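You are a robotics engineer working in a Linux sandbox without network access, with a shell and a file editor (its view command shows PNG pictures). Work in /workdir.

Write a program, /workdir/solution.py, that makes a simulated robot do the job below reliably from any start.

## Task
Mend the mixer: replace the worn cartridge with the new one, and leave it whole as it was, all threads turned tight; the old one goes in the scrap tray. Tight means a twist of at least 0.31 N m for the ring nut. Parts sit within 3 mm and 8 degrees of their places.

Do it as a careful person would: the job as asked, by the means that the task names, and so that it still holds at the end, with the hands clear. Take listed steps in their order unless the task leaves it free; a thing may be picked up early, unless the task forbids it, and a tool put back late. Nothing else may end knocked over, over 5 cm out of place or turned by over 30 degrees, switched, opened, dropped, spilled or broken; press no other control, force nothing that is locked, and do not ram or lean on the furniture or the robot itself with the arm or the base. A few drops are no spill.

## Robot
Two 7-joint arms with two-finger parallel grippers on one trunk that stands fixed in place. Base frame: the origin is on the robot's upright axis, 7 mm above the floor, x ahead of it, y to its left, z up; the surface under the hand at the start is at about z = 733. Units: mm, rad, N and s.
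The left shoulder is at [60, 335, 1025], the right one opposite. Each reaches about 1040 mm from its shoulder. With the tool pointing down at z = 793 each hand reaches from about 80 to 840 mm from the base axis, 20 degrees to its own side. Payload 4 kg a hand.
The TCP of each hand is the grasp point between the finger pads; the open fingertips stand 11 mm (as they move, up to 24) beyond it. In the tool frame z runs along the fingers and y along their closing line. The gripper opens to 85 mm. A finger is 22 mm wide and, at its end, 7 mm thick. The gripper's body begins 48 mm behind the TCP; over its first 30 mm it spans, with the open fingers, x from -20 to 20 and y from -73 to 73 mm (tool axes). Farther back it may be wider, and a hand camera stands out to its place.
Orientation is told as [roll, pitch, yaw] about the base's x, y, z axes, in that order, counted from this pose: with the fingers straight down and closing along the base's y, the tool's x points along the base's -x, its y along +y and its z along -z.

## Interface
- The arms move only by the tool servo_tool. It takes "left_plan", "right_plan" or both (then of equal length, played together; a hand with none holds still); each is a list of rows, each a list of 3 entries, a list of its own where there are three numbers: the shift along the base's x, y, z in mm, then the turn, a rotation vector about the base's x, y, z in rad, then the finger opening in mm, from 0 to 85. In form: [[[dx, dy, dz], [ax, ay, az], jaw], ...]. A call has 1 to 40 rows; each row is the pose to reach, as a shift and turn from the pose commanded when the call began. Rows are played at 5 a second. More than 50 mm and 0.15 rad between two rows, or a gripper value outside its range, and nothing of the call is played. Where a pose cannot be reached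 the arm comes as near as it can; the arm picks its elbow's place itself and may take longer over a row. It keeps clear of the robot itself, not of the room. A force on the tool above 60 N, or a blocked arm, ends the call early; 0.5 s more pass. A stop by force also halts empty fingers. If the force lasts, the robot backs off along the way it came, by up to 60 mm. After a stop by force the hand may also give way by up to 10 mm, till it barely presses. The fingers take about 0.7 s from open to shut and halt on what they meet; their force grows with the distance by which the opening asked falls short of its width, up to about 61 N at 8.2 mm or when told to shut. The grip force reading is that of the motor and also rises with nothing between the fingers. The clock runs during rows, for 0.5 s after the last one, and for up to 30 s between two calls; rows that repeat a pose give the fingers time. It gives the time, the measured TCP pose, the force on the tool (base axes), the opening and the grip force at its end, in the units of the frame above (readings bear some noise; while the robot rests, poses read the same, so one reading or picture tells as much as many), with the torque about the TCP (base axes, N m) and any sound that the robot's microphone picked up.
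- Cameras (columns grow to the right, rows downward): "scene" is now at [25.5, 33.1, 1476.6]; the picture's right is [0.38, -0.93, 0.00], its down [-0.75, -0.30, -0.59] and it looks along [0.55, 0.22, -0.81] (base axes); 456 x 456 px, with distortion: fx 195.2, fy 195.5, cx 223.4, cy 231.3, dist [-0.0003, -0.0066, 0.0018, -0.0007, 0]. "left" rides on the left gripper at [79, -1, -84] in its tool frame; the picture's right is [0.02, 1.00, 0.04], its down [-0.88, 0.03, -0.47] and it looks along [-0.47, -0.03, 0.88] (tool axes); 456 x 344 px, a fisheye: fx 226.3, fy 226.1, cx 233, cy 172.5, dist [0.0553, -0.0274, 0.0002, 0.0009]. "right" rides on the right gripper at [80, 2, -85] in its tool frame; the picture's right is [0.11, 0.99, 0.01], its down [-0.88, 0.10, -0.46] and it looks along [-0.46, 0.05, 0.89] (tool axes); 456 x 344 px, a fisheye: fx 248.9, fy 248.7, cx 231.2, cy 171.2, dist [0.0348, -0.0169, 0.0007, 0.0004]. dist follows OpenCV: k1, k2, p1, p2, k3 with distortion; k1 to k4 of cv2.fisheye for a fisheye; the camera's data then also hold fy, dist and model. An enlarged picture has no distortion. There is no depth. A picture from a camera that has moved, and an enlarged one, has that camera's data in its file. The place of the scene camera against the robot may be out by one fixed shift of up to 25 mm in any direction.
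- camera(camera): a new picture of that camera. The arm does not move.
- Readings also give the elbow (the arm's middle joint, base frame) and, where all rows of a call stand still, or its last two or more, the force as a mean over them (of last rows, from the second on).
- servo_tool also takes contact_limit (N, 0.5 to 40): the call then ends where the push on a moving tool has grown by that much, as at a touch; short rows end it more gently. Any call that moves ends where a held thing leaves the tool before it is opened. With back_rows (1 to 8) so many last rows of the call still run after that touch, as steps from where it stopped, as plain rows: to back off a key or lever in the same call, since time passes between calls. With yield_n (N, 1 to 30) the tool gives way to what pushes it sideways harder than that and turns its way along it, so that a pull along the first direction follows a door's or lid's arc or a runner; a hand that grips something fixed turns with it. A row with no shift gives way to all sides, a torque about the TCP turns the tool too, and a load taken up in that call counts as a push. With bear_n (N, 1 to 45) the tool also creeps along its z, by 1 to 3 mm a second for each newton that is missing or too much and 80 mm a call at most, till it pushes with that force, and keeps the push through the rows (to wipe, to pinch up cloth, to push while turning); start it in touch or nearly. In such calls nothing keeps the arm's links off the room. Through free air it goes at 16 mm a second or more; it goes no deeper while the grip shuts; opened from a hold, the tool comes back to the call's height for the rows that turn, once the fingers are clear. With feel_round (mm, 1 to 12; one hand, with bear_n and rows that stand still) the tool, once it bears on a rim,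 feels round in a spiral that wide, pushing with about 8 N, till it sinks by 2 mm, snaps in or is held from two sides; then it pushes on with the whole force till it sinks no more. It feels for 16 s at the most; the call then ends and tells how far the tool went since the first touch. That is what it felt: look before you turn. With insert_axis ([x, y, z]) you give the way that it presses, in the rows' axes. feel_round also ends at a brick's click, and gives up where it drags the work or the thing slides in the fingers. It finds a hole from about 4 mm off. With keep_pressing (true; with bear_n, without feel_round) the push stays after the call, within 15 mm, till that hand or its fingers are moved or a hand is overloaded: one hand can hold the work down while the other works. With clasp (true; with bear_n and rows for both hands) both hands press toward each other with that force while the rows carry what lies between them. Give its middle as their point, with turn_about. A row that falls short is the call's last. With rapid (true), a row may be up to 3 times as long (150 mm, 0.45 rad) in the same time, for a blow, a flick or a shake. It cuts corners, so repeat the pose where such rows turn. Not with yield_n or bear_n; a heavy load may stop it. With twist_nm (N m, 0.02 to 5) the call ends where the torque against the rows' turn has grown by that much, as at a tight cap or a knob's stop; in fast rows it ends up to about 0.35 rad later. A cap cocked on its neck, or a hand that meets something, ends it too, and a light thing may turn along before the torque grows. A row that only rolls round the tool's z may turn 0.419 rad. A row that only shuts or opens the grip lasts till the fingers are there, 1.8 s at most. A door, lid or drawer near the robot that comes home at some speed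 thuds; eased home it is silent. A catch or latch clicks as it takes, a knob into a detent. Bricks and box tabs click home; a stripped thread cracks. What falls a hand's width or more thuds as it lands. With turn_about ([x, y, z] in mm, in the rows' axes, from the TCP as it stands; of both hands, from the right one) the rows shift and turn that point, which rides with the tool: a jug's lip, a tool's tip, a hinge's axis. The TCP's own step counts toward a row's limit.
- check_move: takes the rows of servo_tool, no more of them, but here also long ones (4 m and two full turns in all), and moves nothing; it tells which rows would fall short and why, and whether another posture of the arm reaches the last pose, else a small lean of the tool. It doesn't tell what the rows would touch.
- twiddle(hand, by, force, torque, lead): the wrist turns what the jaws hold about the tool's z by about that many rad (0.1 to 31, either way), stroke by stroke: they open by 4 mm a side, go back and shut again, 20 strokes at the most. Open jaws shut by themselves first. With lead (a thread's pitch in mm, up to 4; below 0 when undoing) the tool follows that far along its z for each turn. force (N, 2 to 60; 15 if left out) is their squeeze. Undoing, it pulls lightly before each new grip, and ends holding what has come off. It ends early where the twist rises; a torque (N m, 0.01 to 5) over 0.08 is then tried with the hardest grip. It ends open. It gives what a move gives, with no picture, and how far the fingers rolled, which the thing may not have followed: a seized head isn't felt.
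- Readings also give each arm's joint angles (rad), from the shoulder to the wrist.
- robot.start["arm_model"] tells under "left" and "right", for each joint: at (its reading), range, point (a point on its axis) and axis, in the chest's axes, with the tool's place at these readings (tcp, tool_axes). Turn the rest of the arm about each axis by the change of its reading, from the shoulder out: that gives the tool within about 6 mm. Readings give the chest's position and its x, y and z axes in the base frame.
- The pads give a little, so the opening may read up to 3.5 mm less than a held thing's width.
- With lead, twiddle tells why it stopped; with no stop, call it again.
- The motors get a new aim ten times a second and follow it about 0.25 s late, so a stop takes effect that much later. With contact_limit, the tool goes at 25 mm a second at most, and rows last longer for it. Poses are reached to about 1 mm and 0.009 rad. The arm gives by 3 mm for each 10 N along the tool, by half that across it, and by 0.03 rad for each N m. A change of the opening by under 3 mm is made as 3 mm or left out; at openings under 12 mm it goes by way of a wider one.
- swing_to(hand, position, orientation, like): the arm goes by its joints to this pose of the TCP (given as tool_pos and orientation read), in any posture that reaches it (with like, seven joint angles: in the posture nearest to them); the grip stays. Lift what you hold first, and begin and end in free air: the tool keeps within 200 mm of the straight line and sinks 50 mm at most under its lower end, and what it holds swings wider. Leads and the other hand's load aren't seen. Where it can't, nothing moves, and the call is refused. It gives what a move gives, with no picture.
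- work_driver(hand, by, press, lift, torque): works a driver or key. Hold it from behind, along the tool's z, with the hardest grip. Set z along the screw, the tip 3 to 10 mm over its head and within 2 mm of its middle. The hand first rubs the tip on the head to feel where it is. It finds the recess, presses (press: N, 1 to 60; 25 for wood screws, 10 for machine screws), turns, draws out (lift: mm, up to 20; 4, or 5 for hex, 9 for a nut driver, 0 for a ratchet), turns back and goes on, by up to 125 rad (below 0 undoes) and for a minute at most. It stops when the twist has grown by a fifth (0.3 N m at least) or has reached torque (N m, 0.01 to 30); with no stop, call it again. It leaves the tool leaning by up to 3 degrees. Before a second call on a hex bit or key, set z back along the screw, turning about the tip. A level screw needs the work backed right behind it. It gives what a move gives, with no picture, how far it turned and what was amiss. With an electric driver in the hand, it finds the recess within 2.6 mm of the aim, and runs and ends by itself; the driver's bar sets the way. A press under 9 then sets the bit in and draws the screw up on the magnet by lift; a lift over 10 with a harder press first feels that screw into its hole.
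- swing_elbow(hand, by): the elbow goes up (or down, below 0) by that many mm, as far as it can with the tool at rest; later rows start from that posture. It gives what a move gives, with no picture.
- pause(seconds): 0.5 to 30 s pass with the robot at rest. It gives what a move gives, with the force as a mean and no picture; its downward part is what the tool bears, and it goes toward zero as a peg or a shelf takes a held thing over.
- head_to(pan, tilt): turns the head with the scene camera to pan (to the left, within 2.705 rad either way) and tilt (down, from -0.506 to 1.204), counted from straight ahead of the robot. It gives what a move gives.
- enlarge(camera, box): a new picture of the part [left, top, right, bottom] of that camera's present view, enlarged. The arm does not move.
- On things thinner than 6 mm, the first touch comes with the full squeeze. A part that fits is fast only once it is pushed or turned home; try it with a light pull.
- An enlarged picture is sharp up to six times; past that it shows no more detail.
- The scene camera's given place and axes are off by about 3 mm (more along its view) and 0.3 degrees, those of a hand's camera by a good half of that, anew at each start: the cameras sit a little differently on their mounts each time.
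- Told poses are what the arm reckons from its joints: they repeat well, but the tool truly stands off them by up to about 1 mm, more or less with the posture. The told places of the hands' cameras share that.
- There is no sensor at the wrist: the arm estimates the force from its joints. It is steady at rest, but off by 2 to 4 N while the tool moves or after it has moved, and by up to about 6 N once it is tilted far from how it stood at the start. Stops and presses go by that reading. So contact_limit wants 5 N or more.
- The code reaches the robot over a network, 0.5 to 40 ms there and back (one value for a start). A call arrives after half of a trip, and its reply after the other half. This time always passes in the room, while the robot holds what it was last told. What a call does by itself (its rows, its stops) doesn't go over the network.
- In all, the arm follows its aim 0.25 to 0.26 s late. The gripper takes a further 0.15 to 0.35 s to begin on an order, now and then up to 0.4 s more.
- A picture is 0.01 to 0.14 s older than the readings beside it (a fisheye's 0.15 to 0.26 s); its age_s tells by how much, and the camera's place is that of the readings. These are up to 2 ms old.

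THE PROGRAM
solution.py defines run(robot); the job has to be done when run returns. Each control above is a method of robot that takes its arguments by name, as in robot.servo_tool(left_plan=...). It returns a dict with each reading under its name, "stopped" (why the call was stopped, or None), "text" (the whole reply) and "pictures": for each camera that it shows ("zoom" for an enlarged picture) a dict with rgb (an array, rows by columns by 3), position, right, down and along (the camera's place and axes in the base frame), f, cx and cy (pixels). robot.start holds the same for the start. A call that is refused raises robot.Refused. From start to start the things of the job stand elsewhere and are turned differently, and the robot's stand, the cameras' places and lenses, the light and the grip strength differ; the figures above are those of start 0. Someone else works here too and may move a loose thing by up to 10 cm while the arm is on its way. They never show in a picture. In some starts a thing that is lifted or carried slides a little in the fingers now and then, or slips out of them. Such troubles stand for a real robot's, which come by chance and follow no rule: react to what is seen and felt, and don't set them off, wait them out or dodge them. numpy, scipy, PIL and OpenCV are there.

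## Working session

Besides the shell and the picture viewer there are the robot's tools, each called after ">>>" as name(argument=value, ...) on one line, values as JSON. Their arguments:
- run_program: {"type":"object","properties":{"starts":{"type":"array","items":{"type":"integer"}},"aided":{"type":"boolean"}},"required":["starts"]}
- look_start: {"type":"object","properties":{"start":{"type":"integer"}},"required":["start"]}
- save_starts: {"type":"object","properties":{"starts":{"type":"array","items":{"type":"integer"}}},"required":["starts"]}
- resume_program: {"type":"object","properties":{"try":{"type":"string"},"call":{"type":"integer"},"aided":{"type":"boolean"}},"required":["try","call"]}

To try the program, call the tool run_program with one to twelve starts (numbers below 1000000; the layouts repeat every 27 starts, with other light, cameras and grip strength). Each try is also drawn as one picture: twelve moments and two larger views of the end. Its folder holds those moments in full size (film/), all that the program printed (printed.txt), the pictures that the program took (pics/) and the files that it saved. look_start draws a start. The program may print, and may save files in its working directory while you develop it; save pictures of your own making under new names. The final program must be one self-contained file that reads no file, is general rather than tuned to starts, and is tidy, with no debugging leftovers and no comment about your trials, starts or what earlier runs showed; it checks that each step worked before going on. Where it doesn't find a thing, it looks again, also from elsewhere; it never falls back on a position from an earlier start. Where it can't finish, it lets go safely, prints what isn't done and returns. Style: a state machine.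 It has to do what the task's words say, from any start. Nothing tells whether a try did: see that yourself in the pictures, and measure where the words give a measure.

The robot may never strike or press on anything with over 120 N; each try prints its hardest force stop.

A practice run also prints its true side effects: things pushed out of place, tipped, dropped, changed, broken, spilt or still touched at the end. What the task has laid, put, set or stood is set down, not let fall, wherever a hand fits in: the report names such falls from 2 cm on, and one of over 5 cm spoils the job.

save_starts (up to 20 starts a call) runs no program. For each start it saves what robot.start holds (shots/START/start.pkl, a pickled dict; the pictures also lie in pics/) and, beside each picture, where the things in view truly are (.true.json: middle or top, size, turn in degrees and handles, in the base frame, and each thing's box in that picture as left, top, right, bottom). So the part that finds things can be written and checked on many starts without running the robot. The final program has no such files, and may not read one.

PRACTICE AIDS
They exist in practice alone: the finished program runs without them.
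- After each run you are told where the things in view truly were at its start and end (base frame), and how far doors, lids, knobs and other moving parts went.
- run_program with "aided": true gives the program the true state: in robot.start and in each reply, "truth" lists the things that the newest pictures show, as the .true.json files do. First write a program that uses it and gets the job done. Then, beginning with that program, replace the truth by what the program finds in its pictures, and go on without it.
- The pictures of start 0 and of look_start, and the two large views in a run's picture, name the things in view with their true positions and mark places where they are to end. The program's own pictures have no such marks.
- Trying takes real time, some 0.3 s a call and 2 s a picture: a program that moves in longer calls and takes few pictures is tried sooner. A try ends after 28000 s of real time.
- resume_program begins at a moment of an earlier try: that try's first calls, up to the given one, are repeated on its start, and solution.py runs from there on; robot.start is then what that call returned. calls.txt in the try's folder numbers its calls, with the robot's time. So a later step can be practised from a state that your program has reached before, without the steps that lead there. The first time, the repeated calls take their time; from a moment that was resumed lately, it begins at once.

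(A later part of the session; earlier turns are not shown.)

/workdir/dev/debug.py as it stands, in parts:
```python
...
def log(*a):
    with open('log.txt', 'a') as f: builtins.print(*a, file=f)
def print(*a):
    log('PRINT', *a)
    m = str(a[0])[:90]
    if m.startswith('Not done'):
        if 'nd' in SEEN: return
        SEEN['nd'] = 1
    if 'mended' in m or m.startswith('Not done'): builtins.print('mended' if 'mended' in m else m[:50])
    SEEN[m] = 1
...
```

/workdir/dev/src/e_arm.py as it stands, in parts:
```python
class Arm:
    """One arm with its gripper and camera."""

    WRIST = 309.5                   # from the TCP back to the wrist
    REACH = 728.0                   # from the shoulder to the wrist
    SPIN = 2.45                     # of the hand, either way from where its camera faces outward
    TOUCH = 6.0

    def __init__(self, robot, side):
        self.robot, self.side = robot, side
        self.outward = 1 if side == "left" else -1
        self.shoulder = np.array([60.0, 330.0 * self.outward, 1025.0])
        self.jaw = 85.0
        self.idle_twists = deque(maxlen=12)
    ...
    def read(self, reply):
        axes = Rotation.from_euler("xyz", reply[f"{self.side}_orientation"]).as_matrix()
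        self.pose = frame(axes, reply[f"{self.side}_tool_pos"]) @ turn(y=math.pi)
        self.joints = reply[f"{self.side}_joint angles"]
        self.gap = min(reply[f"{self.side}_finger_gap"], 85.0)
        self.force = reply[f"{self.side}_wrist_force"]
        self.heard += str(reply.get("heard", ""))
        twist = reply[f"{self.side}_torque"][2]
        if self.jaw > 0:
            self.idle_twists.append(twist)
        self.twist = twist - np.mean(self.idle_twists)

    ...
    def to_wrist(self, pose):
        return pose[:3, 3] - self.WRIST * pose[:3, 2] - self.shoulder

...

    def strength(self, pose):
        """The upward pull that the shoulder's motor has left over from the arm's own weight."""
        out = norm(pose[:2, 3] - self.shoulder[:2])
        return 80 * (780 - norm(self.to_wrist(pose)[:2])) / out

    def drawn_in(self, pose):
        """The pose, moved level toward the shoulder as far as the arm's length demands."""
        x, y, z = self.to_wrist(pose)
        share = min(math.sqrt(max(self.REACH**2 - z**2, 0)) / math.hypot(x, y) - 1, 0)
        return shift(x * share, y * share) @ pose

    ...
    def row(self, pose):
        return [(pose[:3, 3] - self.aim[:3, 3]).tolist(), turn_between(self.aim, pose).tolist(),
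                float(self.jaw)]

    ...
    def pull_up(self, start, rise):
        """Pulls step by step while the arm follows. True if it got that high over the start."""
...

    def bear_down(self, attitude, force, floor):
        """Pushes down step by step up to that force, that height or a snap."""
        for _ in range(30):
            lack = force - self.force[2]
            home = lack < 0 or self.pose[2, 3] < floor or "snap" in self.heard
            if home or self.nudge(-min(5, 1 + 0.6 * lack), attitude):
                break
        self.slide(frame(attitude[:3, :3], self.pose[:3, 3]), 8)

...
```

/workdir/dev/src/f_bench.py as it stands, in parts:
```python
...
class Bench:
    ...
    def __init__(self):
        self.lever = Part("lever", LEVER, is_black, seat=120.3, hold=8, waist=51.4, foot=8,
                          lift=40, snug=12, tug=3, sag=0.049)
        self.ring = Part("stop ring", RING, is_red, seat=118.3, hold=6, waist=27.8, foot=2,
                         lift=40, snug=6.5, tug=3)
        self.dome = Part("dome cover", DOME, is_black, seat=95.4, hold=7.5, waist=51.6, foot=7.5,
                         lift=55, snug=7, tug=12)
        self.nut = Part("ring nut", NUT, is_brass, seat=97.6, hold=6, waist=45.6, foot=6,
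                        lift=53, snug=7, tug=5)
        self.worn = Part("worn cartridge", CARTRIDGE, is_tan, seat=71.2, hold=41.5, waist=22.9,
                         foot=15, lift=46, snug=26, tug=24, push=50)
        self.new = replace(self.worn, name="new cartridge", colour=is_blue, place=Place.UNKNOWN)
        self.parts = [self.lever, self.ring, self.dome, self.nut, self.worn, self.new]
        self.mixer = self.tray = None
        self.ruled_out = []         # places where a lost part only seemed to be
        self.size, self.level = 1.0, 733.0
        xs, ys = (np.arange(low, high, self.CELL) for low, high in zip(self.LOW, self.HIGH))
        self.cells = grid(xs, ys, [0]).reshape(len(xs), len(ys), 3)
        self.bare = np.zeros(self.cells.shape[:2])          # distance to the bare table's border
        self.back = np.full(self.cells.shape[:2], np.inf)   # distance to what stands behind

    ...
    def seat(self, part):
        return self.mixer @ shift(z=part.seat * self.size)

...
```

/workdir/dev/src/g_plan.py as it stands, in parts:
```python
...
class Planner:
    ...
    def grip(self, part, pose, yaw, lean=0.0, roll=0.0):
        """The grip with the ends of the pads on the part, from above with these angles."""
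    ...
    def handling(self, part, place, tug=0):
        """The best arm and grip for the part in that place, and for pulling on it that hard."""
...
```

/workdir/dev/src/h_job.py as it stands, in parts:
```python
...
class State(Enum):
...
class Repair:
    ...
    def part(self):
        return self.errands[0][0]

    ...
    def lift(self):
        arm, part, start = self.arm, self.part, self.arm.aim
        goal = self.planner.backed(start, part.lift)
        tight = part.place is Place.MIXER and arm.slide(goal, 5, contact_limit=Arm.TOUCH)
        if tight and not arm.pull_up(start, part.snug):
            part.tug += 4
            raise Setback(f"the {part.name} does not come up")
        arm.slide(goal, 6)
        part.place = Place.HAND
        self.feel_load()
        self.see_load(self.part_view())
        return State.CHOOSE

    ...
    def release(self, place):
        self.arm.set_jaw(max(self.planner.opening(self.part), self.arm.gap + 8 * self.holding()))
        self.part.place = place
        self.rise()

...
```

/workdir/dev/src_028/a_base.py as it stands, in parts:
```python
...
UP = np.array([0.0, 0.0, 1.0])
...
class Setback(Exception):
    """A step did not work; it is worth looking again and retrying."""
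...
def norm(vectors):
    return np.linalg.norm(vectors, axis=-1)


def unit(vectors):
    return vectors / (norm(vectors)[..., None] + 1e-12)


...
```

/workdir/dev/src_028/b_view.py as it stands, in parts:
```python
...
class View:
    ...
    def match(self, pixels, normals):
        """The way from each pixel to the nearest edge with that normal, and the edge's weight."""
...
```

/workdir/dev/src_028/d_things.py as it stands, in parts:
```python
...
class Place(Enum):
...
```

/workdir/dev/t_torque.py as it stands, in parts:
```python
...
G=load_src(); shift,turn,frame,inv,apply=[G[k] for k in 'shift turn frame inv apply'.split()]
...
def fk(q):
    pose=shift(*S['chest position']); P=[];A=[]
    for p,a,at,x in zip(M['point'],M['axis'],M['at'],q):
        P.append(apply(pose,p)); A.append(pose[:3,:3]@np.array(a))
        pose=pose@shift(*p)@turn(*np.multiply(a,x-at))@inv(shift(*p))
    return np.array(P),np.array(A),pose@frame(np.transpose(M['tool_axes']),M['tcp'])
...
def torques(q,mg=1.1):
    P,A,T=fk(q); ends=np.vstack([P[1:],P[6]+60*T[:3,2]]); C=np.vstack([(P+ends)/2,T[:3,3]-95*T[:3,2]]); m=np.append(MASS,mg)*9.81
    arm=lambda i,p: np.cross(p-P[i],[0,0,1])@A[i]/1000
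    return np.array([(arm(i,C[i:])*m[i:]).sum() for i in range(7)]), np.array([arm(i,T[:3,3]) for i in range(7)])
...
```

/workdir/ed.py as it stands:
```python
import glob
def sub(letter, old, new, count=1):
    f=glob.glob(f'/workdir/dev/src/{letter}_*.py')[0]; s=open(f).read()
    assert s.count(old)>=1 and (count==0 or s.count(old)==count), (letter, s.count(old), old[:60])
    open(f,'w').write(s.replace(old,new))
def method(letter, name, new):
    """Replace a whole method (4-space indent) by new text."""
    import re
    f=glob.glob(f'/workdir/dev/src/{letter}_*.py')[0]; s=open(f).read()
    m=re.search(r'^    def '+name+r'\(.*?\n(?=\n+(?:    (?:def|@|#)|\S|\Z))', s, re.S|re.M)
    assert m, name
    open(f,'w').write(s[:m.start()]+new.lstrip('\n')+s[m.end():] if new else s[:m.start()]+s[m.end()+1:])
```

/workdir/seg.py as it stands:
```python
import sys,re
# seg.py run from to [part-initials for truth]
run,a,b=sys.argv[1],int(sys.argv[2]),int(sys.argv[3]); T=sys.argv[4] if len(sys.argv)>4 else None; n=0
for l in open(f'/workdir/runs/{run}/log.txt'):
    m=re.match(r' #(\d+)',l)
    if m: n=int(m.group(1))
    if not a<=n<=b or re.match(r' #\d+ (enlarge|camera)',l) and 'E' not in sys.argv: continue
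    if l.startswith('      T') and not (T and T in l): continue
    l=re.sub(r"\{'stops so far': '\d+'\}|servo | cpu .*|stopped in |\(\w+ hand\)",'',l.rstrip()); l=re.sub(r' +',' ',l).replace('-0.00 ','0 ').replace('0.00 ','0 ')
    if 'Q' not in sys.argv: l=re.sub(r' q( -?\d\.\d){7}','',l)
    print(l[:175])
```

```bash
cd /workdir && cat > dev/t_torque2.py <<'E'
from t_torque import *
for pos,yaw in [((687,127.5,880),2.41),((718,174,870),2.9),((718,174,870),1.45)]:
  for lean in (0,0.15,0.3,0.45,0.6):
    T=G['tool_pose'](pos,yaw,-lean); out=[]
    for side in (-1,1):
      q=np.array([0.2,1,0,1.2,0,1,0]); row=[]
      for q3 in np.arange(0,1.7,0.2)*side:
        q0=q.copy(); q0[2]=q3
        f=lambda q:(lambda t:np.r_[t[:3,3]-T[:3,3],300*G['turn_between'](t,T),300*(q[2]-q3)])(fk(q)[2])
        q=least_squares(f,q0).x; g,j=torques(q); L=np.array([37,37,37,37,9.7,9.7,9.7])
        cap=(L-g*np.sign(j))/np.maximum(abs(j),1e-6); row.append(f'{cap.min():.0f}j{cap.argmin()+1}/{fk(q)[0][3][2]:.0f}')
      out.append(row)
    print(pos,yaw,lean,*out[0][::-2],*out[1][2::2])
E
cd dev && python t_torque2.py; cat ../runs/030*/printed.txt | cut -c1-220 | head
```

```text
(687, 127.5, 880) 2.41 0 16j2/1126 16j2/1179 16j2/1220 16j2/1246 15j2/1256 16j2/1250 16j2/1227 17j2/1187 17j2/1132
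(687, 127.5, 880) 2.41 0.15 20j2/1133 20j2/1203 19j2/1255 18j2/1285 17j2/1295 18j2/1288 19j2/1262 20j2/1213 20j2/1141
(687, 127.5, 880) 2.41 0.3 24j2/1136 24j2/1220 23j2/1279 20j2/1311 19j2/1322 20j2/1315 21j2/1287 23j2/1232 23j2/1147
(687, 127.5, 880) 2.41 0.45 29j2/1132 29j2/1231 26j2/1295 23j2/1328 21j2/1338 21j2/1331 23j2/1303 25j2/1244 26j2/1147
(687, 127.5, 880) 2.41 0.6 35j2/1121 34j2/1232 29j2/1302 25j2/1336 22j2/1346 22j2/1339 24j2/1310 27j2/1247 28j2/1138
(718, 174, 870) 2.9 0 14j2/1117 14j2/1162 14j2/1199 14j2/1223 14j2/1232 14j2/1227 14j2/1206 15j2/1169 15j2/1122
(718, 174, 870) 2.9 0.15 18j2/1123 18j2/1190 17j2/1240 16j2/1270 16j2/1281 16j2/1274 18j2/1248 19j2/1199 19j2/1131
(718, 174, 870) 2.9 0.3 21j2/1126 21j2/1210 20j2/1269 19j2/1302 18j2/1313 19j2/1305 21j2/1277 23j2/1221 23j2/1137
(718, 174, 870) 2.9 0.45 25j2/1123 25j2/1222 23j2/1288 21j2/1322 20j2/1333 21j2/1325 23j2/1296 26j2/1235 27j2/1138
(718, 174, 870) 2.9 0.6 28j2/1112 28j2/1225 25j2/1297 22j2/1332 21j2/1343 22j2/1336 26j2/1306 30j2/1240 31j2/1129
(718, 174, 870) 1.45 0 14j2/1117 14j2/1162 14j2/1199 14j2/1223 14j2/1232 14j2/1227 14j2/1206 15j2/1169 15j2/1122
(718, 174, 870) 1.45 0.15 15j2/1115 15j2/1163 15j2/1201 14j2/1226 14j2/1236 14j2/1230 14j2/1208 15j2/1171 15j2/1120
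(718, 174, 870) 1.45 0.3 16j2/1109 16j2/1159 16j2/1198 15j2/1224 14j2/1234 14j2/1228 14j2/1205 14j2/1166 14j2/1114
(718, 174, 870) 1.45 0.45 17j2/1099 17j2/1149 16j2/1189 15j2/1215 14j2/1226 14j2/1220 14j2/1196 14j2/1156 14j2/1103
(718, 174, 870) 1.45 0.6 17j2/1083 17j2/1134 17j2/1175 15j2/1201 14j2/1212 14j2/1205 14j2/1182 14j2/1141 13j2/1088
13.488050513185335
[ 0.2  1.1 -0.2  0.6  0.2  1.4  1.4] aim 0 0 0 | 0.0 0.0 0.0 at 0.0 0.0 0.0 | 0.0 0.0 0.0 F 2 1 1 M 0.0 0.8 -0.0  
[-1, -8, -12, -7, -11, -8, -10, -11] aim 3 -0 24 | 0.1 -1.3 -0.0 at 0.0 0.0 0.3 | 0.2 0.3 0.0 F 2 -1 -11 M -0.1 -0.2 -0.1  
[-0.   1.3 -1.2  0.6  1.1  1.6  1.1] aim 0 0 0 | 0.0 0.0 0.0 at -0.1 0.3 0.2 | 0.0 0.2 0.1 F 0 -1 0 M 0.1 -0.0 0.0  
[-6, -8, -10, -10, -12, -12, -11, -12] aim 3 0 24 | 0.2 -1.0 -0.0 at 0.0 0.3 0.4 | 0.0 0.3 0.1 F 3 0 -12 M 0.2 -0.2 0.1  
[-0.   1.4 -1.8  0.6  1.7  1.8  1.1] aim 0 0 0 | 0.0 0.0 0.0 at -0.2 0.3 0.2 | 0.1 0.2 0.1 F -3 0 1 M 0.3 0.2 -0.0  
[-4, -8, -8, -9, -10, -9, -9, -8] aim 3 0 24 | 0.1 -0.9 0.2 at -0.2 0.4 0.4 | -0.1 0.3 0.1 F 3 0 -8 M 0.3 0.0 -0.2  
[ 0.1  1.6 -2.4  0.6  2.3  2.   1.2] aim 0 0 0 | 0.0 0.0 0.0 at -0.4 0.3 0.2 | 0.1 0.2 -0.3 F -2 3 -0 M 0.2 0.1 -0.2  
[-3, -6, -7, -7, -6, -7, -8, -9] aim 2 1 24 | 0.0 -1.1 0.2 at -0.2 0.4 0.5 | 0.0 0.3 0.1 F 6 -0 -9 M 0.2 0.1 -0.1  
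```

```bash
cd /workdir && cat > dev/t_torque2.py <<'E'
from t_torque import *
L=np.array([37,37,37,37,9.7,9.7,9.7])
for pos in [(685,127.5,880),(690,70,875)]:
  b=np.arctan2(pos[1]-330,pos[0]-60)
  for lean in (0.3,0.45,0.6,0.75,0.9,1.05):
    out=[]
    for dy in (-0.8,-0.4,0,0.4,0.8):
      T=G['tool_pose'](pos,b+np.pi+dy,-lean)
      q=np.array([-0.2,1,-0.8,1.5,0.8,0.5,0]); row=[]
      for ez in (1250,1170,1100):
        f=lambda q:(lambda P,A,t:np.r_[t[:3,3]-T[:3,3],300*G['turn_between'](t,T),P[3][2]-ez])(*fk(q))
        q=least_squares(f,q).x; g,j=torques(q)
        cap=(L-g*np.sign(j))/np.maximum(abs(j),1e-6); row.append(f'{cap[1]:.0f}'+(f'({cap.min():.0f})' if cap.argmin()!=1 else ''))
      out.append(' '.join(row)+f' q5 {q[4]:.1f} q6 {q[5]:.1f}')
    print(pos[0],lean,' | '.join(out))
E
cd dev && python t_torque2.py
```

```text
685 0.3 23 24 23 q5 1.4 q6 1.5 | 24 25 24 q5 1.6 q6 1.5 | 24 24 23 q5 1.7 q6 1.6 | 22 22 21 q5 1.8 q6 1.7 | 19 20 19 q5 1.8 q6 1.8
685 0.45 26 28 27 q5 1.4 q6 1.3 | 29 30 29 q5 1.6 q6 1.3 | 28 28 27 q5 1.8 q6 1.5 | 24 25 24 q5 1.9 q6 1.6 | 21 21 20 q5 1.9 q6 1.8
685 0.6 30 33 33 q5 1.3 q6 1.1 | 34 35 34 q5 1.7 q6 1.1 | 31 32 31 q5 1.9 q6 1.3 | 26 26 26 q5 2.0 q6 1.6 | 21 22 21 q5 2.0 q6 1.8
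685 0.75 34 38 39(35) q5 1.2 q6 0.8 | 38 41 40 q5 1.8 q6 0.9 | 33 35 34 q5 2.1 q6 1.3 | 27 27 27 q5 2.2 q6 1.6 | 21 22 22 q5 2.1 q6 1.8
685 0.9 35 43(41) 45(31) q5 1.1 q6 0.6 | 40 45 47(45) q5 2.0 q6 0.7 | 34 36(35) 37(31) q5 2.3 q6 1.2 | 26 28 28 q5 2.3 q6 1.6 | 21 22 22 q5 2.2 q6 1.9
685 1.05 34 45 50(35) q5 3.9 q6 -0.4 | 39(35) 48 51(45) q5 -0.7 q6 -0.6 | 33 36(31) 38(27) q5 -0.5 q6 -1.2 | 25 27 28(26) q5 2.5 q6 1.7 | 21 21 22 q5 2.3 q6 1.9
690 0.3 19 20 19 q5 1.4 q6 1.5 | 20 21 21 q5 1.6 q6 1.5 | 20 21 20 q5 1.7 q6 1.6 | 19 19 19 q5 1.8 q6 1.7 | 17 17 17 q5 1.8 q6 1.8
690 0.45 22 24 23 q5 1.3 q6 1.3 | 24 26 25 q5 1.6 q6 1.3 | 24 25 24 q5 1.8 q6 1.4 | 21 22 21 q5 1.9 q6 1.6 | 18 18 18 q5 1.9 q6 1.8
690 0.6 25 28 28 q5 1.3 q6 1.1 | 28 31 30 q5 1.6 q6 1.1 | 27 28 27 q5 1.9 q6 1.3 | 23 23 23 q5 2.0 q6 1.6 | 18 19 19 q5 2.0 q6 1.8
690 0.75 28 32 33 q5 1.2 q6 0.8 | 32 35 35 q5 1.8 q6 0.9 | 29 31 30 q5 2.1 q6 1.2 | 23 24 24 q5 2.2 q6 1.5 | 19 19 19 q5 2.1 q6 1.8
690 0.9 28 36 38(33) q5 1.0 q6 0.6 | 34 39 40 q5 2.0 q6 0.7 | 30 32 33(32) q5 2.3 q6 1.1 | 23 25 25 q5 2.3 q6 1.6 | 19 19 19 q5 2.2 q6 1.8
690 1.05 27 37 42(41) q5 0.7 q6 0.4 | 33(30) 41 44 q5 -0.7 q6 -0.5 | 29 33(32) 34(28) q5 -0.5 q6 -1.1 | 36(34) 45 49(46) q5 4.0 q6 0.5 | 18 19 19 q5 2.3 q6 1.8
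```

```bash
cd /workdir && cat > yaws.py <<'E'
import sys,re,glob
for R in sys.argv[1:]:
  for d in sorted(glob.glob(f'runs/{R}*')):
    out=[];on=False;T=None;M=None
    for l in open(d+'/log.txt'):
        m=re.match(r' +T new cartridge \[.*?\] (\S+)',l)
        if m: T=m.group(1)[:-2]
        m=re.match(r' +T dome cover \[.*?\] (\S+)',l)
        if m and M is None: M=m.group(1)
        if l.startswith('=='):
            on=l.startswith(('== lift new','== fit new'))
            if l.startswith(('== let_go new','== let_go ring nut','== let_go lever')): out.append(f'[{l.split()[2]} {T}]')
        m=re.match(r' +(slid|UNSEEN) \[(.*?)\] \[(.*?)\]',l)
        if m and on: out.append(f"y{m.group(2).split()[1]}/{m.group(3).split()[2]}deg(T{T})")
    print(d[5:].replace('start',''),M,*out)
E
python yaws.py 031 028 | cut -c1-220
```

```text
031_108 -84.0 y0.2/-0.deg(T-31) y2.7/-0.deg(T-77) y-0.2/-0.deg(T-142) y-0.2/-0.deg(T-84) [new -89] [ring -89] [lever -89]
031_109 -87.0 y-1.6/-0.deg(T-36) y-1.5/-0.deg(T-86) [new -87] [ring -87] [lever -87]
031_110 -91.0 y0.3/-0.deg(T-109) y0.3/-0.deg(T-91) [new -91] [ring -92] [lever -92]
031_116 -97.0 y0.4/0.deg(T-30) y0.3/-0.deg(T-97) [new -97] [ring -97]
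031_30 -96.0 y-0.3/-0.deg(T13) y-0.2/-0.deg(T-96) [new -96] [ring -96] [lever -96]
031_5 -95.0 y0.2/0.deg(T-125) y0.3/0.deg(T-95) [new -95] [ring -95] [lever -95]
031_60 -84.0 y-0.2/-2.deg(T-142) y-0.2/-2.deg(T-84) [new -83] [ring -84] [lever -84]
031_82 -87.0
031_83 -91.0 y0.2/-1.deg(T-109) y0.1/-1.deg(T-92) [new -91] [ring -92] [lever -92]
031_89 -97.0 y-0.1/-0.deg(T-30) y0.1/-0.deg(T-97) [new -101] [ring -101] [lever -101] [lever -101]
031_90 -92.0 y0.1/0.deg(T-49) y0.2/-0.deg(T-92) [new -92] [ring -92] [lever -92]
031_92 -94.0 y0.1/1.deg(T127) y0.1/1.deg(T-94) [new -94] [ring -95] [lever -95]
028_30 -96.0 y0.1/0.deg(T13)
028_33 -84.0 y-0.5/-3.deg(T-142) y-0.4/-4.deg(T-84) [new -83] [ring -84] [lever -84]
028_39 -88.0 y-0.4/-0.deg(T-136) y-0.7/-0.deg(T-88) [new -87] [ring -88] [lever -88]
028_60 -84.0 y0.6/-0.deg(T-142) y0.3/-0.deg(T-84) [new -84] [ring -84] [lever -84]
028_81 -84.0 y-0.3/-1.deg(T-31) y-0.4/-1.deg(T-85) [new -84] [ring -85] [lever -85]
028_82 -87.0 y0.2/-1.deg(T-36) y-1./0.deg(T-43) y1.5/2.deg(T-17) y0.3/-0.deg(T-16) y0.3/-0.deg(T-87) [new -86] [ring -87] [lever -87]
028_83 -91.0 y0.3/-0.deg(T-109) y0.6/-0.deg(T-91) [new -91] [ring -91] [lever -91]
028_85 -91.0 y-0.2/1.deg(T69) y0.1/1.deg(T-91) [new -91] [ring -91] [lever -91]
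028_86 -95.0 y0.5/-0.deg(T-125) y0.1/-1.deg(T-95) [new -94] [ring -94] [lever -94]
028_89 -97.0
028_90 -92.0 y0.1/-0.deg(T-49) y-0.2/-0.deg(T-92) [new -92] [ring -92] [lever -92]
028_92 -94.0 y0.3/0.deg(T127) y0.4/1.deg(T-94) [new -95] [ring -95] [lever -95]
```

```bash
cd /workdir && for r in 031_start89 031_start108; do grep "see_mixer" runs/$r/log.txt | sed 's/.*sup \([0-9.]*\).*yaw \([-0-9.]*\).*/\2(\1)/' | tr '\n' ' '; echo; done; n=$(grep "== fit new" runs/031_start89/log.txt | awk '{print $6}'); python seg.py 031_start89 $((n+2)) $((n+22)) "T new" | cut -c1-150
```

```text
-96.7(0.76) -96.7(0.76) -97.1(0.67) -97.2(0.67) -96.7(0.70) -96.6(0.60) -96.6(0.67) -96.6(0.64) -96.8(0.66) -96.7(0.63) -96.5(0.56) -96.6(0.55) -96.6(0.56) -96.5(0.54) -96.4(0.54) -96.6(0.60) -96.5(0.63) -96.6(0.59) -96.6(0.58) -97.0(0.63) -96.6(0.70) -96.7(0.62) -96.6(0.67) -96.9(0.54) -96.6(0.59) -96.6(0.67) 
-84.1(0.71) -84.1(0.71) -84.0(0.65) -84.0(0.65) -84.1(0.61) -84.1(0.54) -84.1(0.57) -84.1(0.55) -84.1(0.51) -84.1(0.53) -84.1(0.48) -84.1(0.51) -84.0(0.48) -83.9(0.50) -84.1(0.53) -84.0(0.55) -84.1(0.53) -84.0(0.52) -84.1(0.54) -84.2(0.57) -84.3(0.60) -84.2(0.60) 
 #225 l t355.5 6x[0.0 0.0 82.8|0 0 0.00|0] -> 509.9 19.6 927.7 | 0.003 0.002 2.618 F 0.5 0.8 -1.6 Tz -0.17 gap 22.2
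 T new cartridge [510.0, 19.0, 901.0] -30.0 0 [866.0, 936.0]
 #226 l t358.8 14x[213.0 152.0 -0.2|0 0 -1.16|0] -> 723.1 171.3 927.1 | 0.007 0.002 1.456 F 0.5 -0.5 -1.0 Tz -0.05 gap 22.2
 T new cartridge [723.0, 170.0, 900.0] -97.0 0 [865.0, 936.0]
 #227 l t360.0 3x[-0.1 0.1 -11.9|0 0 0.00|0] -> 723.0 171.2 915.2 | 0.007 0.004 1.458 F 1.1 0.0 -0.1 Tz -0.07 gap 22.2
 T new cartridge [723.0, 170.0, 888.0] -97.0 0 [853.0, 924.0]
 likelier see_held 0.66 0.66
 slid [0.7 0.1 0.5] [ 0. 0. -0.]
 fit see_mixer sup 0.55 d [0.47 0.23 0.75] deg [ 0.09 0.27 -0.05] at [723.45 172.13 738.36] yaw -96.6
 #229 l t361.9 3x[0.0 0.1 -4.5|0 0 -0.00|0] -> 722.6 171.8 910.5 | 0.007 0.002 1.458 F 1.1 1.7 0.1 Tz -0.01 gap 22.2
 T new cartridge [722.0, 170.0, 884.0] -97.0 0 [848.0, 919.0]
 #230 l t363.7 12x[0.2 -0.2 -47.1|0 0 -0.00|0] {'contact_limit': 6.0} -> 723.4 171.3 897.3 | 0.002 0.005 1.462 F 1.9 1.0 0.5 Tz 0.08 gap 22.2 STOP row
 T new cartridge [723.0, 170.0, 871.0] -103.0 0 [835.0, 906.0]
 #231 l t373.0 1x[0.0 0.0 0.0|0 0 0.00|0] {'bear_n': 10, 'feel_round': 3} -> 722.8 171.6 889.5 | -0.007 0.005 1.499 F 1.3 0.1 1.2 Tz 0.04 gap 22.2 STO
 T new cartridge [723.0, 170.0, 863.0] -101.0 1 [827.0, 898.0]
 #232 l t374.1 7x[0.0 0.0 -25.9|0 0.01 -0.04|0] {'contact_limit': 6.0} -> 722.8 171.7 889.4 | -0.009 0.005 1.496 F 0.2 0.3 0.4 Tz 0.23 gap 22.2 STOP r
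 #233 l t375.2 3x[0.0 0.1 -5.0|0 0.01 -0.03|0] -> 723.8 171.9 889.6 | 0.004 0.007 1.478 F 0.8 0.5 7.5 Tz 0.68 gap 22.2
 T new cartridge [723.0, 170.0, 863.0] -102.0 0 [828.0, 898.0]
 #234 l t376.3 3x[0.2 0.1 -5.0|0 0 -0.01|0] -> 723.8 172.1 889.5 | -0.002 0.009 1.455 F -1.9 2.8 14.2 Tz 0.5 gap 22.2
 #235 l t377.4 3x[-0.4 0.6 -5.0|0 0 0.00|0] -> 723.7 172.3 889.4 | -0.005 0.011 1.454 F 0.5 1.7 20.1 Tz 0.36 gap 22.2
 T new cartridge [723.0, 170.0, 863.0] -102.0 0 [827.0, 898.0]
 #236 l t378.6 3x[0.1 0.3 -5.0|0 0.01 0.00|0] -> 723.7 172.2 889.2 | -0.007 0.000 1.452 F -3.3 0.5 25.2 Tz 0.2 gap 22.2
 T new cartridge [723.0, 170.0, 863.0] -102.0 1 [827.0, 898.0]
 #237 l t379.7 3x[-0.7 0.1 -5.0|0 0.01 0.00|0] -> 723.9 172.8 888.8 | -0.005 0.010 1.452 F -2.5 1.5 30.1 Tz 0.22 gap 22.2
 T new cartridge [723.0, 171.0, 862.0] -101.0 1 [827.0, 898.0]
 #238 l t380.8 3x[-0.5 0.3 -5.0|0 0.01 0.00|0] -> 724.0 172.9 881.8 | 0.007 0.004 1.454 F -2.4 1.5 28.7 Tz 0.25 gap 22.2
 T new cartridge [723.0, 171.0, 856.0] -101.0 2 [820.0, 892.0]
 #239 l t381.9 3x[-0.5 0.3 -5.0|0 0 0.00|0] -> 724.0 172.8 877.6 | 0.004 0.000 1.457 F -0.1 0.2 28.9 Tz 0.09 gap 22.2
 T new cartridge [723.0, 171.0, 851.0] -101.0 2 [815.0, 887.0]
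 #240 l t383.0 3x[-0.0 0.0 -5.0|0 0 -0.00|0] -> 723.9 173.0 877.3 | -0.002 0.009 1.456 F -2.9 -0.1 35.9 Tz 0.2 gap 22.2
 #241 l t384.1 3x[-0.6 -0.0 -5.0|0 0 0.00|0] -> 723.3 172.6 870.4 | -0.005 0.009 1.456 F -2.2 -0.2 33.2 Tz 0.09 gap 22.2
 T new cartridge [723.0, 171.0, 844.0] -101.0 2 [808.0, 880.0]
 #242 l t385.2 3x[-0.4 -0.0 -5.0|0 0.01 0.00|0] -> 723.7 172.0 868.3 | 0.002 0.002 1.458 F -0.4 -0.9 36.2 Tz -0.02 gap 22.2
 T new cartridge [723.0, 170.0, 843.0] -101.0 1 [807.0, 878.0]
 #243 l t386.4 3x[-0.1 -0.2 -5.0|0 0 -0.00|0] -> 723.5 171.5 867.8 | 0.002 0.007 1.452 F -2.7 0.5 40.3 Tz 0.0 gap 22.2
 T new cartridge [723.0, 170.0, 842.0] -101.0 0 [807.0, 877.0]
 #244 l t387.5 3x[-0.5 0.1 -5.0|0 0 0.00|0] -> 723.0 171.4 865.3 | -0.002 0.005 1.454 F -4.5 1.5 45.7 Tz -0.02 gap 22.2
 #245 l t389.2 5x[3.6 -2.0 35.9|-0.01 -0.03 -0.01|0] -> 723.2 171.5 865.3 | 0.002 0.007 1.450 F -1.7 1.4 1.5 Tz 0.12 gap 22.2
== let_go new cartridge call 245 t 389.2
```

```bash
cd /workdir && python seg.py 031_start116 462 555 "T mixer" Q | grep -v "likelier\|see_mixer" | awk 'NR<=3 || /==|PRINT|T mix|stance|check|UNSEEN/ || /#5[1-9]/' | cut -c1-170 | sed -n '1,105p'
```

```text
 T mixer lever [613.0, 207.0, 792.0] -94.0 0 [776.0, 807.0]
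 slid [-0.1 -0.1 0.3] [-0. -0. 0.]
== choose lever call 462 t 765.8
== fit lever call 462 t 765.8
 T mixer lever [613.0, 207.0, 791.0] -94.0 0 [776.0, 807.0]
 T mixer lever [610.0, 152.0, 752.0] -77.0 0 [737.0, 767.0]
PRINT Setback in FIT: row 5 : the held thing left the tool; the commanded pose is now the measured one
== recover lever call 464 t 767.7
== find lever call 467 t 771.9
 stance 1 sup 0.09 footing [ 695. -181. 735.] centre [ 703. -173. 758.] tilt 133
 stance 1 sup 0.65 footing [609. 139. 735.] centre [616. 122. 749.] tilt 0
== inspect lever call 474 t 783.0
 stance 2 sup 0.68 footing [616. 122. 735.] centre [616. 122. 750.] tilt 1
== pick_up lever call 483 t 817.5
 T mixer lever [541.0, 91.0, 755.0] -86.0 177 [737.0, 772.0]
 T mixer lever [541.0, 92.0, 758.0] -88.0 164 [734.0, 783.0]
PRINT Setback in PICK_UP: the lever is not seen where it should be
== recover lever call 487 t 833.5
 T mixer lever [536.0, 94.0, 752.0] -90.0 180 [737.0, 767.0]
== find lever call 489 t 837.8
 stance 1 sup 0.24 footing [ 772. -150. 735.] centre [ 764. -169. 750.] tilt 1
 stance 1 sup 0.67 footing [536. 78. 735.] centre [535. 64. 751.] tilt 179
== inspect lever call 495 t 845.9
 stance 2 sup 0.66 footing [535. 64. 735.] centre [535. 64. 750.] tilt 179
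== pick_up lever call 504 t 881.1
 #510 l t898.9 3x[-0.0 -0.2 -11.0|0 0 0.00|67] {'contact_limit': 10} -> 534.8 64.7 797.7 | 0.000 0.002 -2.611 F -0.4 0.6 0.6 Tz 0.09 gap 67.1 q 1.1 1.1 1.2 1.5 -1.1 1.3 -
 #512 l t902.0 3x[0.0 0.0 -5.0|0 0 0.00|67] -> 534.7 64.2 792.7 | 0.000 0.002 -2.611 F -0.3 1.6 0.2 Tz 0.11 gap 67.1 q 1.1 1.1 1.2 1.5 -1.1 1.3 -0.3 
 #513 l t903.3 4x[-0.1 0.1 -19.0|0 0 0.00|67] {'contact_limit': 10} -> 534.1 64.4 773.4 | 0.004 -0.003 -2.608 F -0.8 0.7 0.4 Tz -0.03 gap 67.1 q 1.1 1.1 1.2 1.5 -1.1 1.2 
 #515 l t906.7 2x[0.0 0.0 0.0|0 0 0.00|0] -> 534.0 64.4 773.8 | 0.004 -0.003 -2.608 F -0.8 0.7 0.7 Tz -0.03 gap 50.3 q 1.1 1.1 1.2 1.5 -1.1 1.2 -0.3 
== lift lever call 515 t 906.7
 #516 l t908.6 7x[0.0 0.0 40.0|0 0 0.00|0] -> 534.7 64.2 814.3 | 0.005 -0.003 -2.608 F -1.1 1.2 -1.5 Tz -0.03 gap 50.3 q 1.1 1.1 1.2 1.5 -1.0 1.3 -0.3 
 T mixer lever [536.0, 94.0, 792.0] -90.0 180 [777.0, 807.0]
== choose lever call 517 t 908.6
== hand_over lever call 517 t 908.6
 #519 l t910.8 6x[0.0 0.0 70.9|0 0 0.00|0] -> 534.7 64.2 884.8 | 0.005 -0.003 -2.608 F 0.6 0.4 -1.1 Tz 0.04 gap 50.3 q 1.1 1.0 1.3 1.4 -0.9 1.4 -0.4 
 T mixer lever [536.0, 94.0, 863.0] -90.0 180 [848.0, 878.0]
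 #520 l t916.1 24x[-74.9 -30.9 -0.1|0 0 -2.11|0] -> 459.4 33.4 884.6 | 0.004 -0.003 1.574 F -0.3 0.2 -1.3 Tz 0.1 gap 50.3 q 1.1 0.7 0.9 1.6 -0.6 1.1 1.4 
 T mixer lever [487.0, 17.0, 863.0] 150.0 180 [847.0, 878.0]
 #521 l t920.3 18x[0.2 0.0 0.0|-1.55 0 -0.00|0] -> 459.2 33.9 884.1 | -0.056 1.548 1.514 F 0.7 3.2 1.0 Tz -0.24 gap 50.3 q 0.3 1.2 0.5 2.0 -1.7 2.0 3.1 
 T mixer lever [487.0, 11.0, 899.0] 180.0 91 [849.0, 950.0]
 #523 r t925.9 25x[15.8 318.5 0.0|0 0 2.20|85] -> 461.1 -219.7 1083.1 | 0.003 -0.002 -3.139 F 0.7 -1.3 1.4 Tz 0.14 gap 84.6 q -0.1 0.3 -0.5 1.4 0.1 1.5 -0.4 
 T mixer lever [487.0, 11.0, 900.0] 180.0 91 [849.0, 950.0]
 #524 r t928.2 9x[-0.6 -0.2 -198.2|0 0 -0.00|85] -> 459.8 -220.0 884.3 | 0.003 -0.002 -3.139 F 1.2 0.9 2.7 Tz 0.04 gap 84.6 q -0.0 0.5 -0.4 1.8 0.3 0.9 -0.5 
 #525 r t932.4 18x[0.1 0.0 0.2|1.57 0 -0.00|85] -> 459.9 -220.5 885.2 | -1.574 -0.007 3.136 F -0.9 4.5 1.1 Tz -0.33 gap 84.6 q -1.1 1.6 -1.0 1.8 -0.3 1.0 0.6 
 #526 r t934.5 8x[0.1 170.2 -0.2|0 0 0.00|85] -> 459.9 -50.1 885.0 | -1.576 0.002 -3.140 F -2.1 0.9 2.4 Tz -0.59 gap 84.6 q -0.8 1.7 -1.2 1.9 -0.4 0.5 0.7 
 #528 r t937.4 3x[-2.0 9.0 1.6|0 0 -0.00|85] -> 458.1 -40.6 886.8 | -1.567 0.004 -3.140 F -2.5 2.0 0.8 Tz -0.56 gap 84.6 q -0.8 1.7 -1.2 1.9 -0.4 0.5 0.7 
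 #529 r t939.7 9x[-0.1 44.8 -0.2|0 0 -0.00|85] {'contact_limit': 12} -> 457.5 3.7 886.2 | -1.567 0.004 -3.140 F 0.5 1.2 -0.7 Tz -0.34 gap 84.6 q -0.7 1.7 -1.2 1.9 -0.4 0.
 #530 r t941.7 2x[0.0 0.0 0.0|0 0 0.00|0] -> 458.2 3.6 885.9 | -1.567 -0.005 -3.141 F 0.1 1.0 -0.5 Tz -0.25 gap 50.7 q -0.7 1.7 -1.2 1.9 -0.4 0.4 0.7 
 T mixer lever [487.0, 11.0, 900.0] 180.0 91 [850.0, 951.0]
 #531 l t943.2 2x[0.0 0.0 0.0|0 0 0.00|85] -> 459.8 34.2 885.1 | -0.066 1.550 1.503 F 0.5 3.0 2.3 Tz -0.25 gap 85.0 q 0.3 1.2 0.5 2.0 -1.7 2.0 3.1 
 #532 l t944.1 8x[0.2 150.0 3.0|0 0 0.00|85] -> 461.5 61.4 885.8 | 0.279 1.546 1.852 F 0.1 2.3 2.7 Tz -0.16 gap 85.0 q 0.3 1.2 0.5 2.0 -1.7 2.0 3.1 {'left hand out of rea
 #533 l t948.3 18x[0.0 0.0 0.0|1.55 0 0.00|85] -> 461.8 60.8 886.1 | 0.000 -0.002 1.574 F -0.2 1.4 -0.3 Tz -0.03 gap 85.0 q 1.2 0.8 1.1 1.6 -0.7 1.2 1.6 
PRINT Setback in HAND_OVER: the hand fell short of its goal
== recover lever call 533 t 948.3
 #534 r t949.2 2x[0.0 0.0 0.0|0 0 0.00|0] -> 458.1 3.8 885.9 | -1.570 -0.005 -3.142 F -0.4 1.8 0.4 Tz -0.19 gap 50.7 q -0.7 1.7 -1.2 1.9 -0.4 0.4 0.7 
 #535 r t951.3 8x[0.0 -80.0 0.0|0 0 0.00|0] -> 458.1 -76.4 885.5 | -1.571 -0.007 -3.141 F -0.9 2.1 2.8 Tz -0.55 gap 50.7 q -0.9 1.7 -1.1 1.9 -0.4 0.6 0.7 
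 T mixer lever [487.0, -69.0, 900.0] 180.0 91 [850.0, 951.0]
== choose lever call 535 t 951.3
== park lever call 535 t 951.3
PRINT Setback in PARK: there is no free place for the lever
== recover lever call 535 t 951.3
 #536 r t959.6 2x[0.0 0.0 0.0|0 0 0.00|0] -> 458.0 -75.9 885.6 | -1.571 -0.005 -3.142 F -0.9 2.1 2.7 Tz -0.54 gap 50.7 q -0.9 1.7 -1.1 1.9 -0.4 0.6 0.7 
 #537 r t961.8 8x[0.0 -80.0 0.0|0 0 0.00|0] -> 458.0 -156.5 885.6 | -1.569 -0.005 -3.140 F -2.1 3.3 0.2 Tz -0.66 gap 50.7 q -1.0 1.6 -1.1 1.9 -0.3 0.8 0.7 
 T mixer lever [487.0, -149.0, 900.0] 180.0 91 [850.0, 951.0]
== choose lever call 537 t 961.8
== park lever call 537 t 961.8
PRINT Setback in PARK: there is no free place for the lever
== recover lever call 537 t 961.8
 #538 r t969.2 2x[0.0 0.0 0.0|0 0 0.00|0] -> 458.1 -156.1 885.7 | -1.571 -0.007 -3.140 F -2.2 3.4 0.3 Tz -0.7 gap 50.7 q -1.0 1.6 -1.1 1.9 -0.3 0.8 0.7 
 #539 r t971.4 8x[0.0 -80.0 0.0|0 0 0.00|0] -> 458.2 -236.7 885.4 | -1.569 -0.005 -3.142 F -0.2 4.2 0.2 Tz -0.24 gap 50.7 q -1.1 1.5 -1.0 1.7 -0.3 1.0 0.6 
 T mixer lever [487.0, -229.0, 900.0] 180.0 91 [850.0, 951.0]
== park lever call 539 t 971.4
PRINT Setback in PARK: there is no free place for the lever
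== recover lever call 539 t 971.4
 #540 r t979.2 2x[0.0 0.0 0.0|0 0 0.00|0] -> 458.0 -236.2 885.9 | -1.569 -0.007 -3.140 F 0.0 4.3 0.3 Tz -0.23 gap 50.7 q -1.1 1.5 -1.0 1.7 -0.3 1.0 0.6 
 #541 r t981.3 8x[0.0 -80.0 0.0|0 0 0.00|0] -> 457.6 -315.9 885.8 | -1.569 -0.007 -3.142 F -0.6 4.5 0.0 Tz -0.44 gap 50.7 q -1.2 1.5 -1.0 1.6 -0.2 1.3 0.6 
 T mixer lever [487.0, -309.0, 900.0] 180.0 91 [850.0, 951.0]
== choose lever call 541 t 981.3
== park lever call 541 t 981.3
PRINT Setback in PARK: there is no free place for the lever
== recover lever call 541 t 981.3
 #542 r t989.0 2x[0.0 0.0 0.0|0 0 0.00|0] -> 457.7 -315.4 885.8 | -1.569 -0.007 -3.140 F -0.5 4.6 0.1 Tz -0.42 gap 50.7 q -1.2 1.5 -1.0 1.6 -0.2 1.3 0.6 
 T mixer lever [487.0, -308.0, 900.0] 180.0 91 [850.0, 951.0]
 #543 r t991.2 8x[0.0 -80.0 0.0|0 0 0.00|0] -> 458.4 -396.3 886.1 | -1.569 -0.007 -3.142 F -2.8 3.3 0.4 Tz -0.53 gap 50.7 q -1.2 1.5 -1.0 1.4 -0.2 1.5 0.6 
 T mixer lever [487.0, -389.0, 901.0] 180.0 91 [850.0, 951.0]
== choose lever call 543 t 991.2
== park lever call 543 t 991.2
PRINT Setback in PARK: there is no free place for the lever
== recover lever call 543 t 991.2
 #544 r t998.2 2x[0.0 0.0 0.0|0 0 0.00|0] -> 458.4 -396.4 885.8 | -1.569 -0.007 -3.140 F -2.4 4.0 -0.1 Tz -0.55 gap 50.7 q -1.2 1.5 -1.0 1.4 -0.2 1.5 0.6 
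 T mixer lever [487.0, -389.0, 900.0] 180.0 91 [850.0, 951.0]
 #545 r t1000.3 8x[0.0 -80.0 0.0|0 0 0.00|0] -> 458.1 -476.1 885.5 | -1.569 -0.007 -3.140 F -0.1 3.6 0.8 Tz -0.17 gap 50.7 q -1.2 1.6 -1.0 1.1 -0.2 1.8 0.5 
 T mixer lever [487.0, -469.0, 900.0] 180.0 91 [850.0, 950.0]
== park lever call 545 t 1000.3
PRINT Setback in PARK: there is no free place for the lever
== recover lever call 545 t 1000.3
 #546 r t1007.5 2x[0.0 0.0 0.0|0 0 0.00|0] -> 458.0 -476.2 885.5 | -1.569 -0.007 -3.140 F -0.3 4.0 0.8 Tz -0.2 gap 50.7 q -1.2 1.6 -1.0 1.1 -0.2 1.8 0.5 
 #547 r t1009.6 8x[0.0 -80.0 0.0|0 0 0.00|0] -> 458.1 -556.1 885.7 | -1.571 -0.007 -3.140 F -1.4 3.5 -0.2 Tz -0.52 gap 50.3 q -1.2 1.6 -1.0 0.8 -0.2 2.0 0.5 
 T mixer lever [487.0, -549.0, 898.0] -180.0 90 [851.0, 946.0]
== choose lever call 547 t 1009.6
== park lever call 547 t 1009.6
PRINT Setback in PARK: there is no free place for the lever
== give_up lever call 547 t 1009.6
 #548 r t1017.9 7x[-9.9 -64.6 0.0|0 0 0.00|0] -> 456.5 -567.5 886.0 | -1.567 -0.002 3.124 F 0.2 2.5 1.9 Tz -0.12 gap 50.3 q -1.2 1.7 -1.4 0.7 0.1 2.0 0.3 {'right hand out
 T mixer lever [486.0, -561.0, 899.0] 179.0 90 [851.0, 946.0]
```

```bash
cd /workdir && grep -h "out of rea" runs/031_start116/log.txt | sed 's/.*{//' | head -3; grep -o "{'[a-z ]*':" -h runs/0[23]*/log.txt | sort | uniq -c; python - <<'E'
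from ed import *
sub('e','''    REACH = 728.0                   # from the shoulder to the wrist
''','''    UPPER_ARM, FOREARM = 421.0, 314.0
    REACH = 728.0                   # from the shoulder to the wrist
    WEIGHTS = 19.7, 17.5, 12.4      # of the arm, as if at its elbow, wrist and TCP
    MOTOR = 35500.0                 # the shoulder's torque, in N mm
''')
method('e','strength','''
    def strength(self, pose):
        """The upward pull that the shoulder has left over, with the elbow out to the side."""
        wrist = self.to_wrist(pose)
        along = (norm(wrist) + (self.UPPER_ARM**2 - self.FOREARM**2) / norm(wrist)) / 2
        aside = self.outward * math.sqrt(max(self.UPPER_ARM**2 - along**2, 0))
        elbow = along * unit(wrist) + aside * unit(np.cross(UP, wrist))
        levers = np.array([elbow, wrist, pose[:3, 3] - self.shoulder])[:, :2] @ unit(elbow[:2])
        return (self.MOTOR - levers @ self.WEIGHTS) / levers[2]
''')
sub('e','''        self.gap = min(reply''','''        self.elbow = reply[f"{self.side}_elbow"]
        self.gap = min(reply''')
sub('e','''    def bear_down(''','''    def pull_hard(self, start, rise):
        """Pulls up with the elbow out to the side, where less falls on the shoulder's motor."""
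        drop = max(self.elbow[2] - self.shoulder[2] - 130, 20)
        self.read(self.robot.swing_elbow(hand=self.side, by=-drop))
        risen = self.pull_up(start, rise)
        self.read(self.robot.swing_elbow(hand=self.side, by=drop))
        return risen

    def bear_down(''')
sub('f','snug=7, tug=12','snug=7, tug=17'); sub('f','snug=12, tug=3','snug=6, tug=3')
sub('h','''        if tight and not arm.pull_up(start, part.snug):
            part.tug += 4
            raise Setback(f"the {part.name} does not come up")
''','''        if tight and not (arm.pull_up(start, part.snug + 6) or arm.pull_hard(start, part.snug + 6)):
            print(f"The {part.name} sits too tight for this grip.")
            part.tug += 9
            self.release(Place.MIXER)
            return State.TAKE_OFF if part.tug < 70 else State.GIVE_UP
''')
E
cat > dev/t_s.py <<'E'
from t_torque import *
class R: start=S
a=G['Arm'](R,'left')
for pos in [(685,127.5,880),(690,70,875)]:
  b=np.arctan2(pos[1]-330,pos[0]-60)
  for lean in (0,0.3,0.6,0.9): print(lean,[round(a.strength(G['tool_pose'](pos,b+np.pi+dy,-lean))) for dy in (-0.8,-0.4,0,0.4,0.8)])
B=G['Bench'](); P=G['Planner'](B,[a,G['Arm'](R,'right')])
for m in [(692,124),(698,66),(632,-103),(649,429)]:
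  B.mixer=G['upright']((*m,740),-1.55); B.level=740
  for tug in (24,33,42,51):
    arm,g=P.handling(B.worn,G['Place'].MIXER,tug); t=B.seat(B.worn)@g; print(m,tug,arm.side,'lean',round(np.pi-G['tilt'](t),2),-t[:3,2],'cam',t[:3,0],round(arm.strength(t)))
E
cd dev && python t_s.py
```

```text
'left hand out of reach, approached as far as the arm can': 'row 2 (row 2: joint 6, 7 at its end (1 is at the shoulder); short by 10.0 mm and 0.0 rad)', 'stops so far': '1'}
'right hand out of reach, approached as far as the arm can': 'row 2 (row 2: joint 6 at its end (1 is at the shoulder); short by 7.0 mm and 0.017 rad)', 'stops so far': '1'}
'right hand out of reach, approached as far as the arm can': 'row 5 (row 5: joint 6 at its end (1 is at the shoulder); short by 5.0 mm and 0.017 rad)', 'stops so far': '1'}
    205 {'heard':
   2130 {'stops so far':
      4 {'the left tool went since the first touch':
      1 {'the right tool went since the first touch':
0 [15, 15, 15, 15, 15]
0.3 [22, 23, 22, 20, 18]
0.6 [31, 33, 29, 24, 19]
0.9 [43, 44, 34, 25, 20]
0 [12, 12, 12, 12, 12]
0.3 [18, 19, 19, 17, 15]
0.6 [26, 28, 25, 21, 17]
0.9 [36, 38, 31, 23, 17]
(692, 124) 24 left lean 0.45 [-0.23  0.37  0.9 ] cam [ 0.47 -0.77  0.43] 26
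(692, 124) 33 left lean 0.6 [-0.41  0.39  0.83] cam [ 0.6  -0.57  0.56] 33
(692, 124) 42 left lean 0.9 [-0.41  0.67  0.62] cam [ 0.32 -0.53  0.78] 46
(692, 124) 51 left lean 1.05 [-0.45  0.74  0.5 ] cam [ 0.26 -0.43  0.87] 54
(698, 66) 24 left lean 0.45 [-0.31  0.3   0.9 ] cam [ 0.65 -0.62  0.43] 23
(698, 66) 33 left lean 0.75 [-0.35  0.58  0.73] cam [ 0.38 -0.63  0.68] 33
(698, 66) 42 left lean 1.05 [-0.45  0.74  0.5 ] cam [ 0.26 -0.43  0.87] 46
(698, 66) 51 left lean 1.05 [-0.45  0.74  0.5 ] cam [ 0.26 -0.43  0.87] 46
(632, -103) 24 right lean 0.15 [-0.04 -0.15  0.99] cam [-0.24 -0.96 -0.15] 24
(632, -103) 33 right lean 0.45 [-0.1  -0.42  0.9 ] cam [-0.21 -0.87 -0.43] 34
(632, -103) 42 right lean 0.6 [-0.27 -0.49  0.83] cam [-0.4  -0.72 -0.56] 44
(632, -103) 51 right lean 0.75 [-0.33 -0.6   0.73] cam [-0.35 -0.64 -0.68] 54
(649, 429) 24 left lean 0.15 [-0.04  0.14  0.99] cam [ 0.28 -0.95  0.15] 24
(649, 429) 33 left lean 0.3 [-0.26  0.14  0.96] cam [ 0.84 -0.46  0.3 ] 33
(649, 429) 42 left lean 0.6 [-0.41  0.39  0.83] cam [ 0.6  -0.57  0.56] 46
(649, 429) 51 left lean 0.75 [-0.49  0.47  0.73] cam [ 0.53 -0.51  0.68] 55
```

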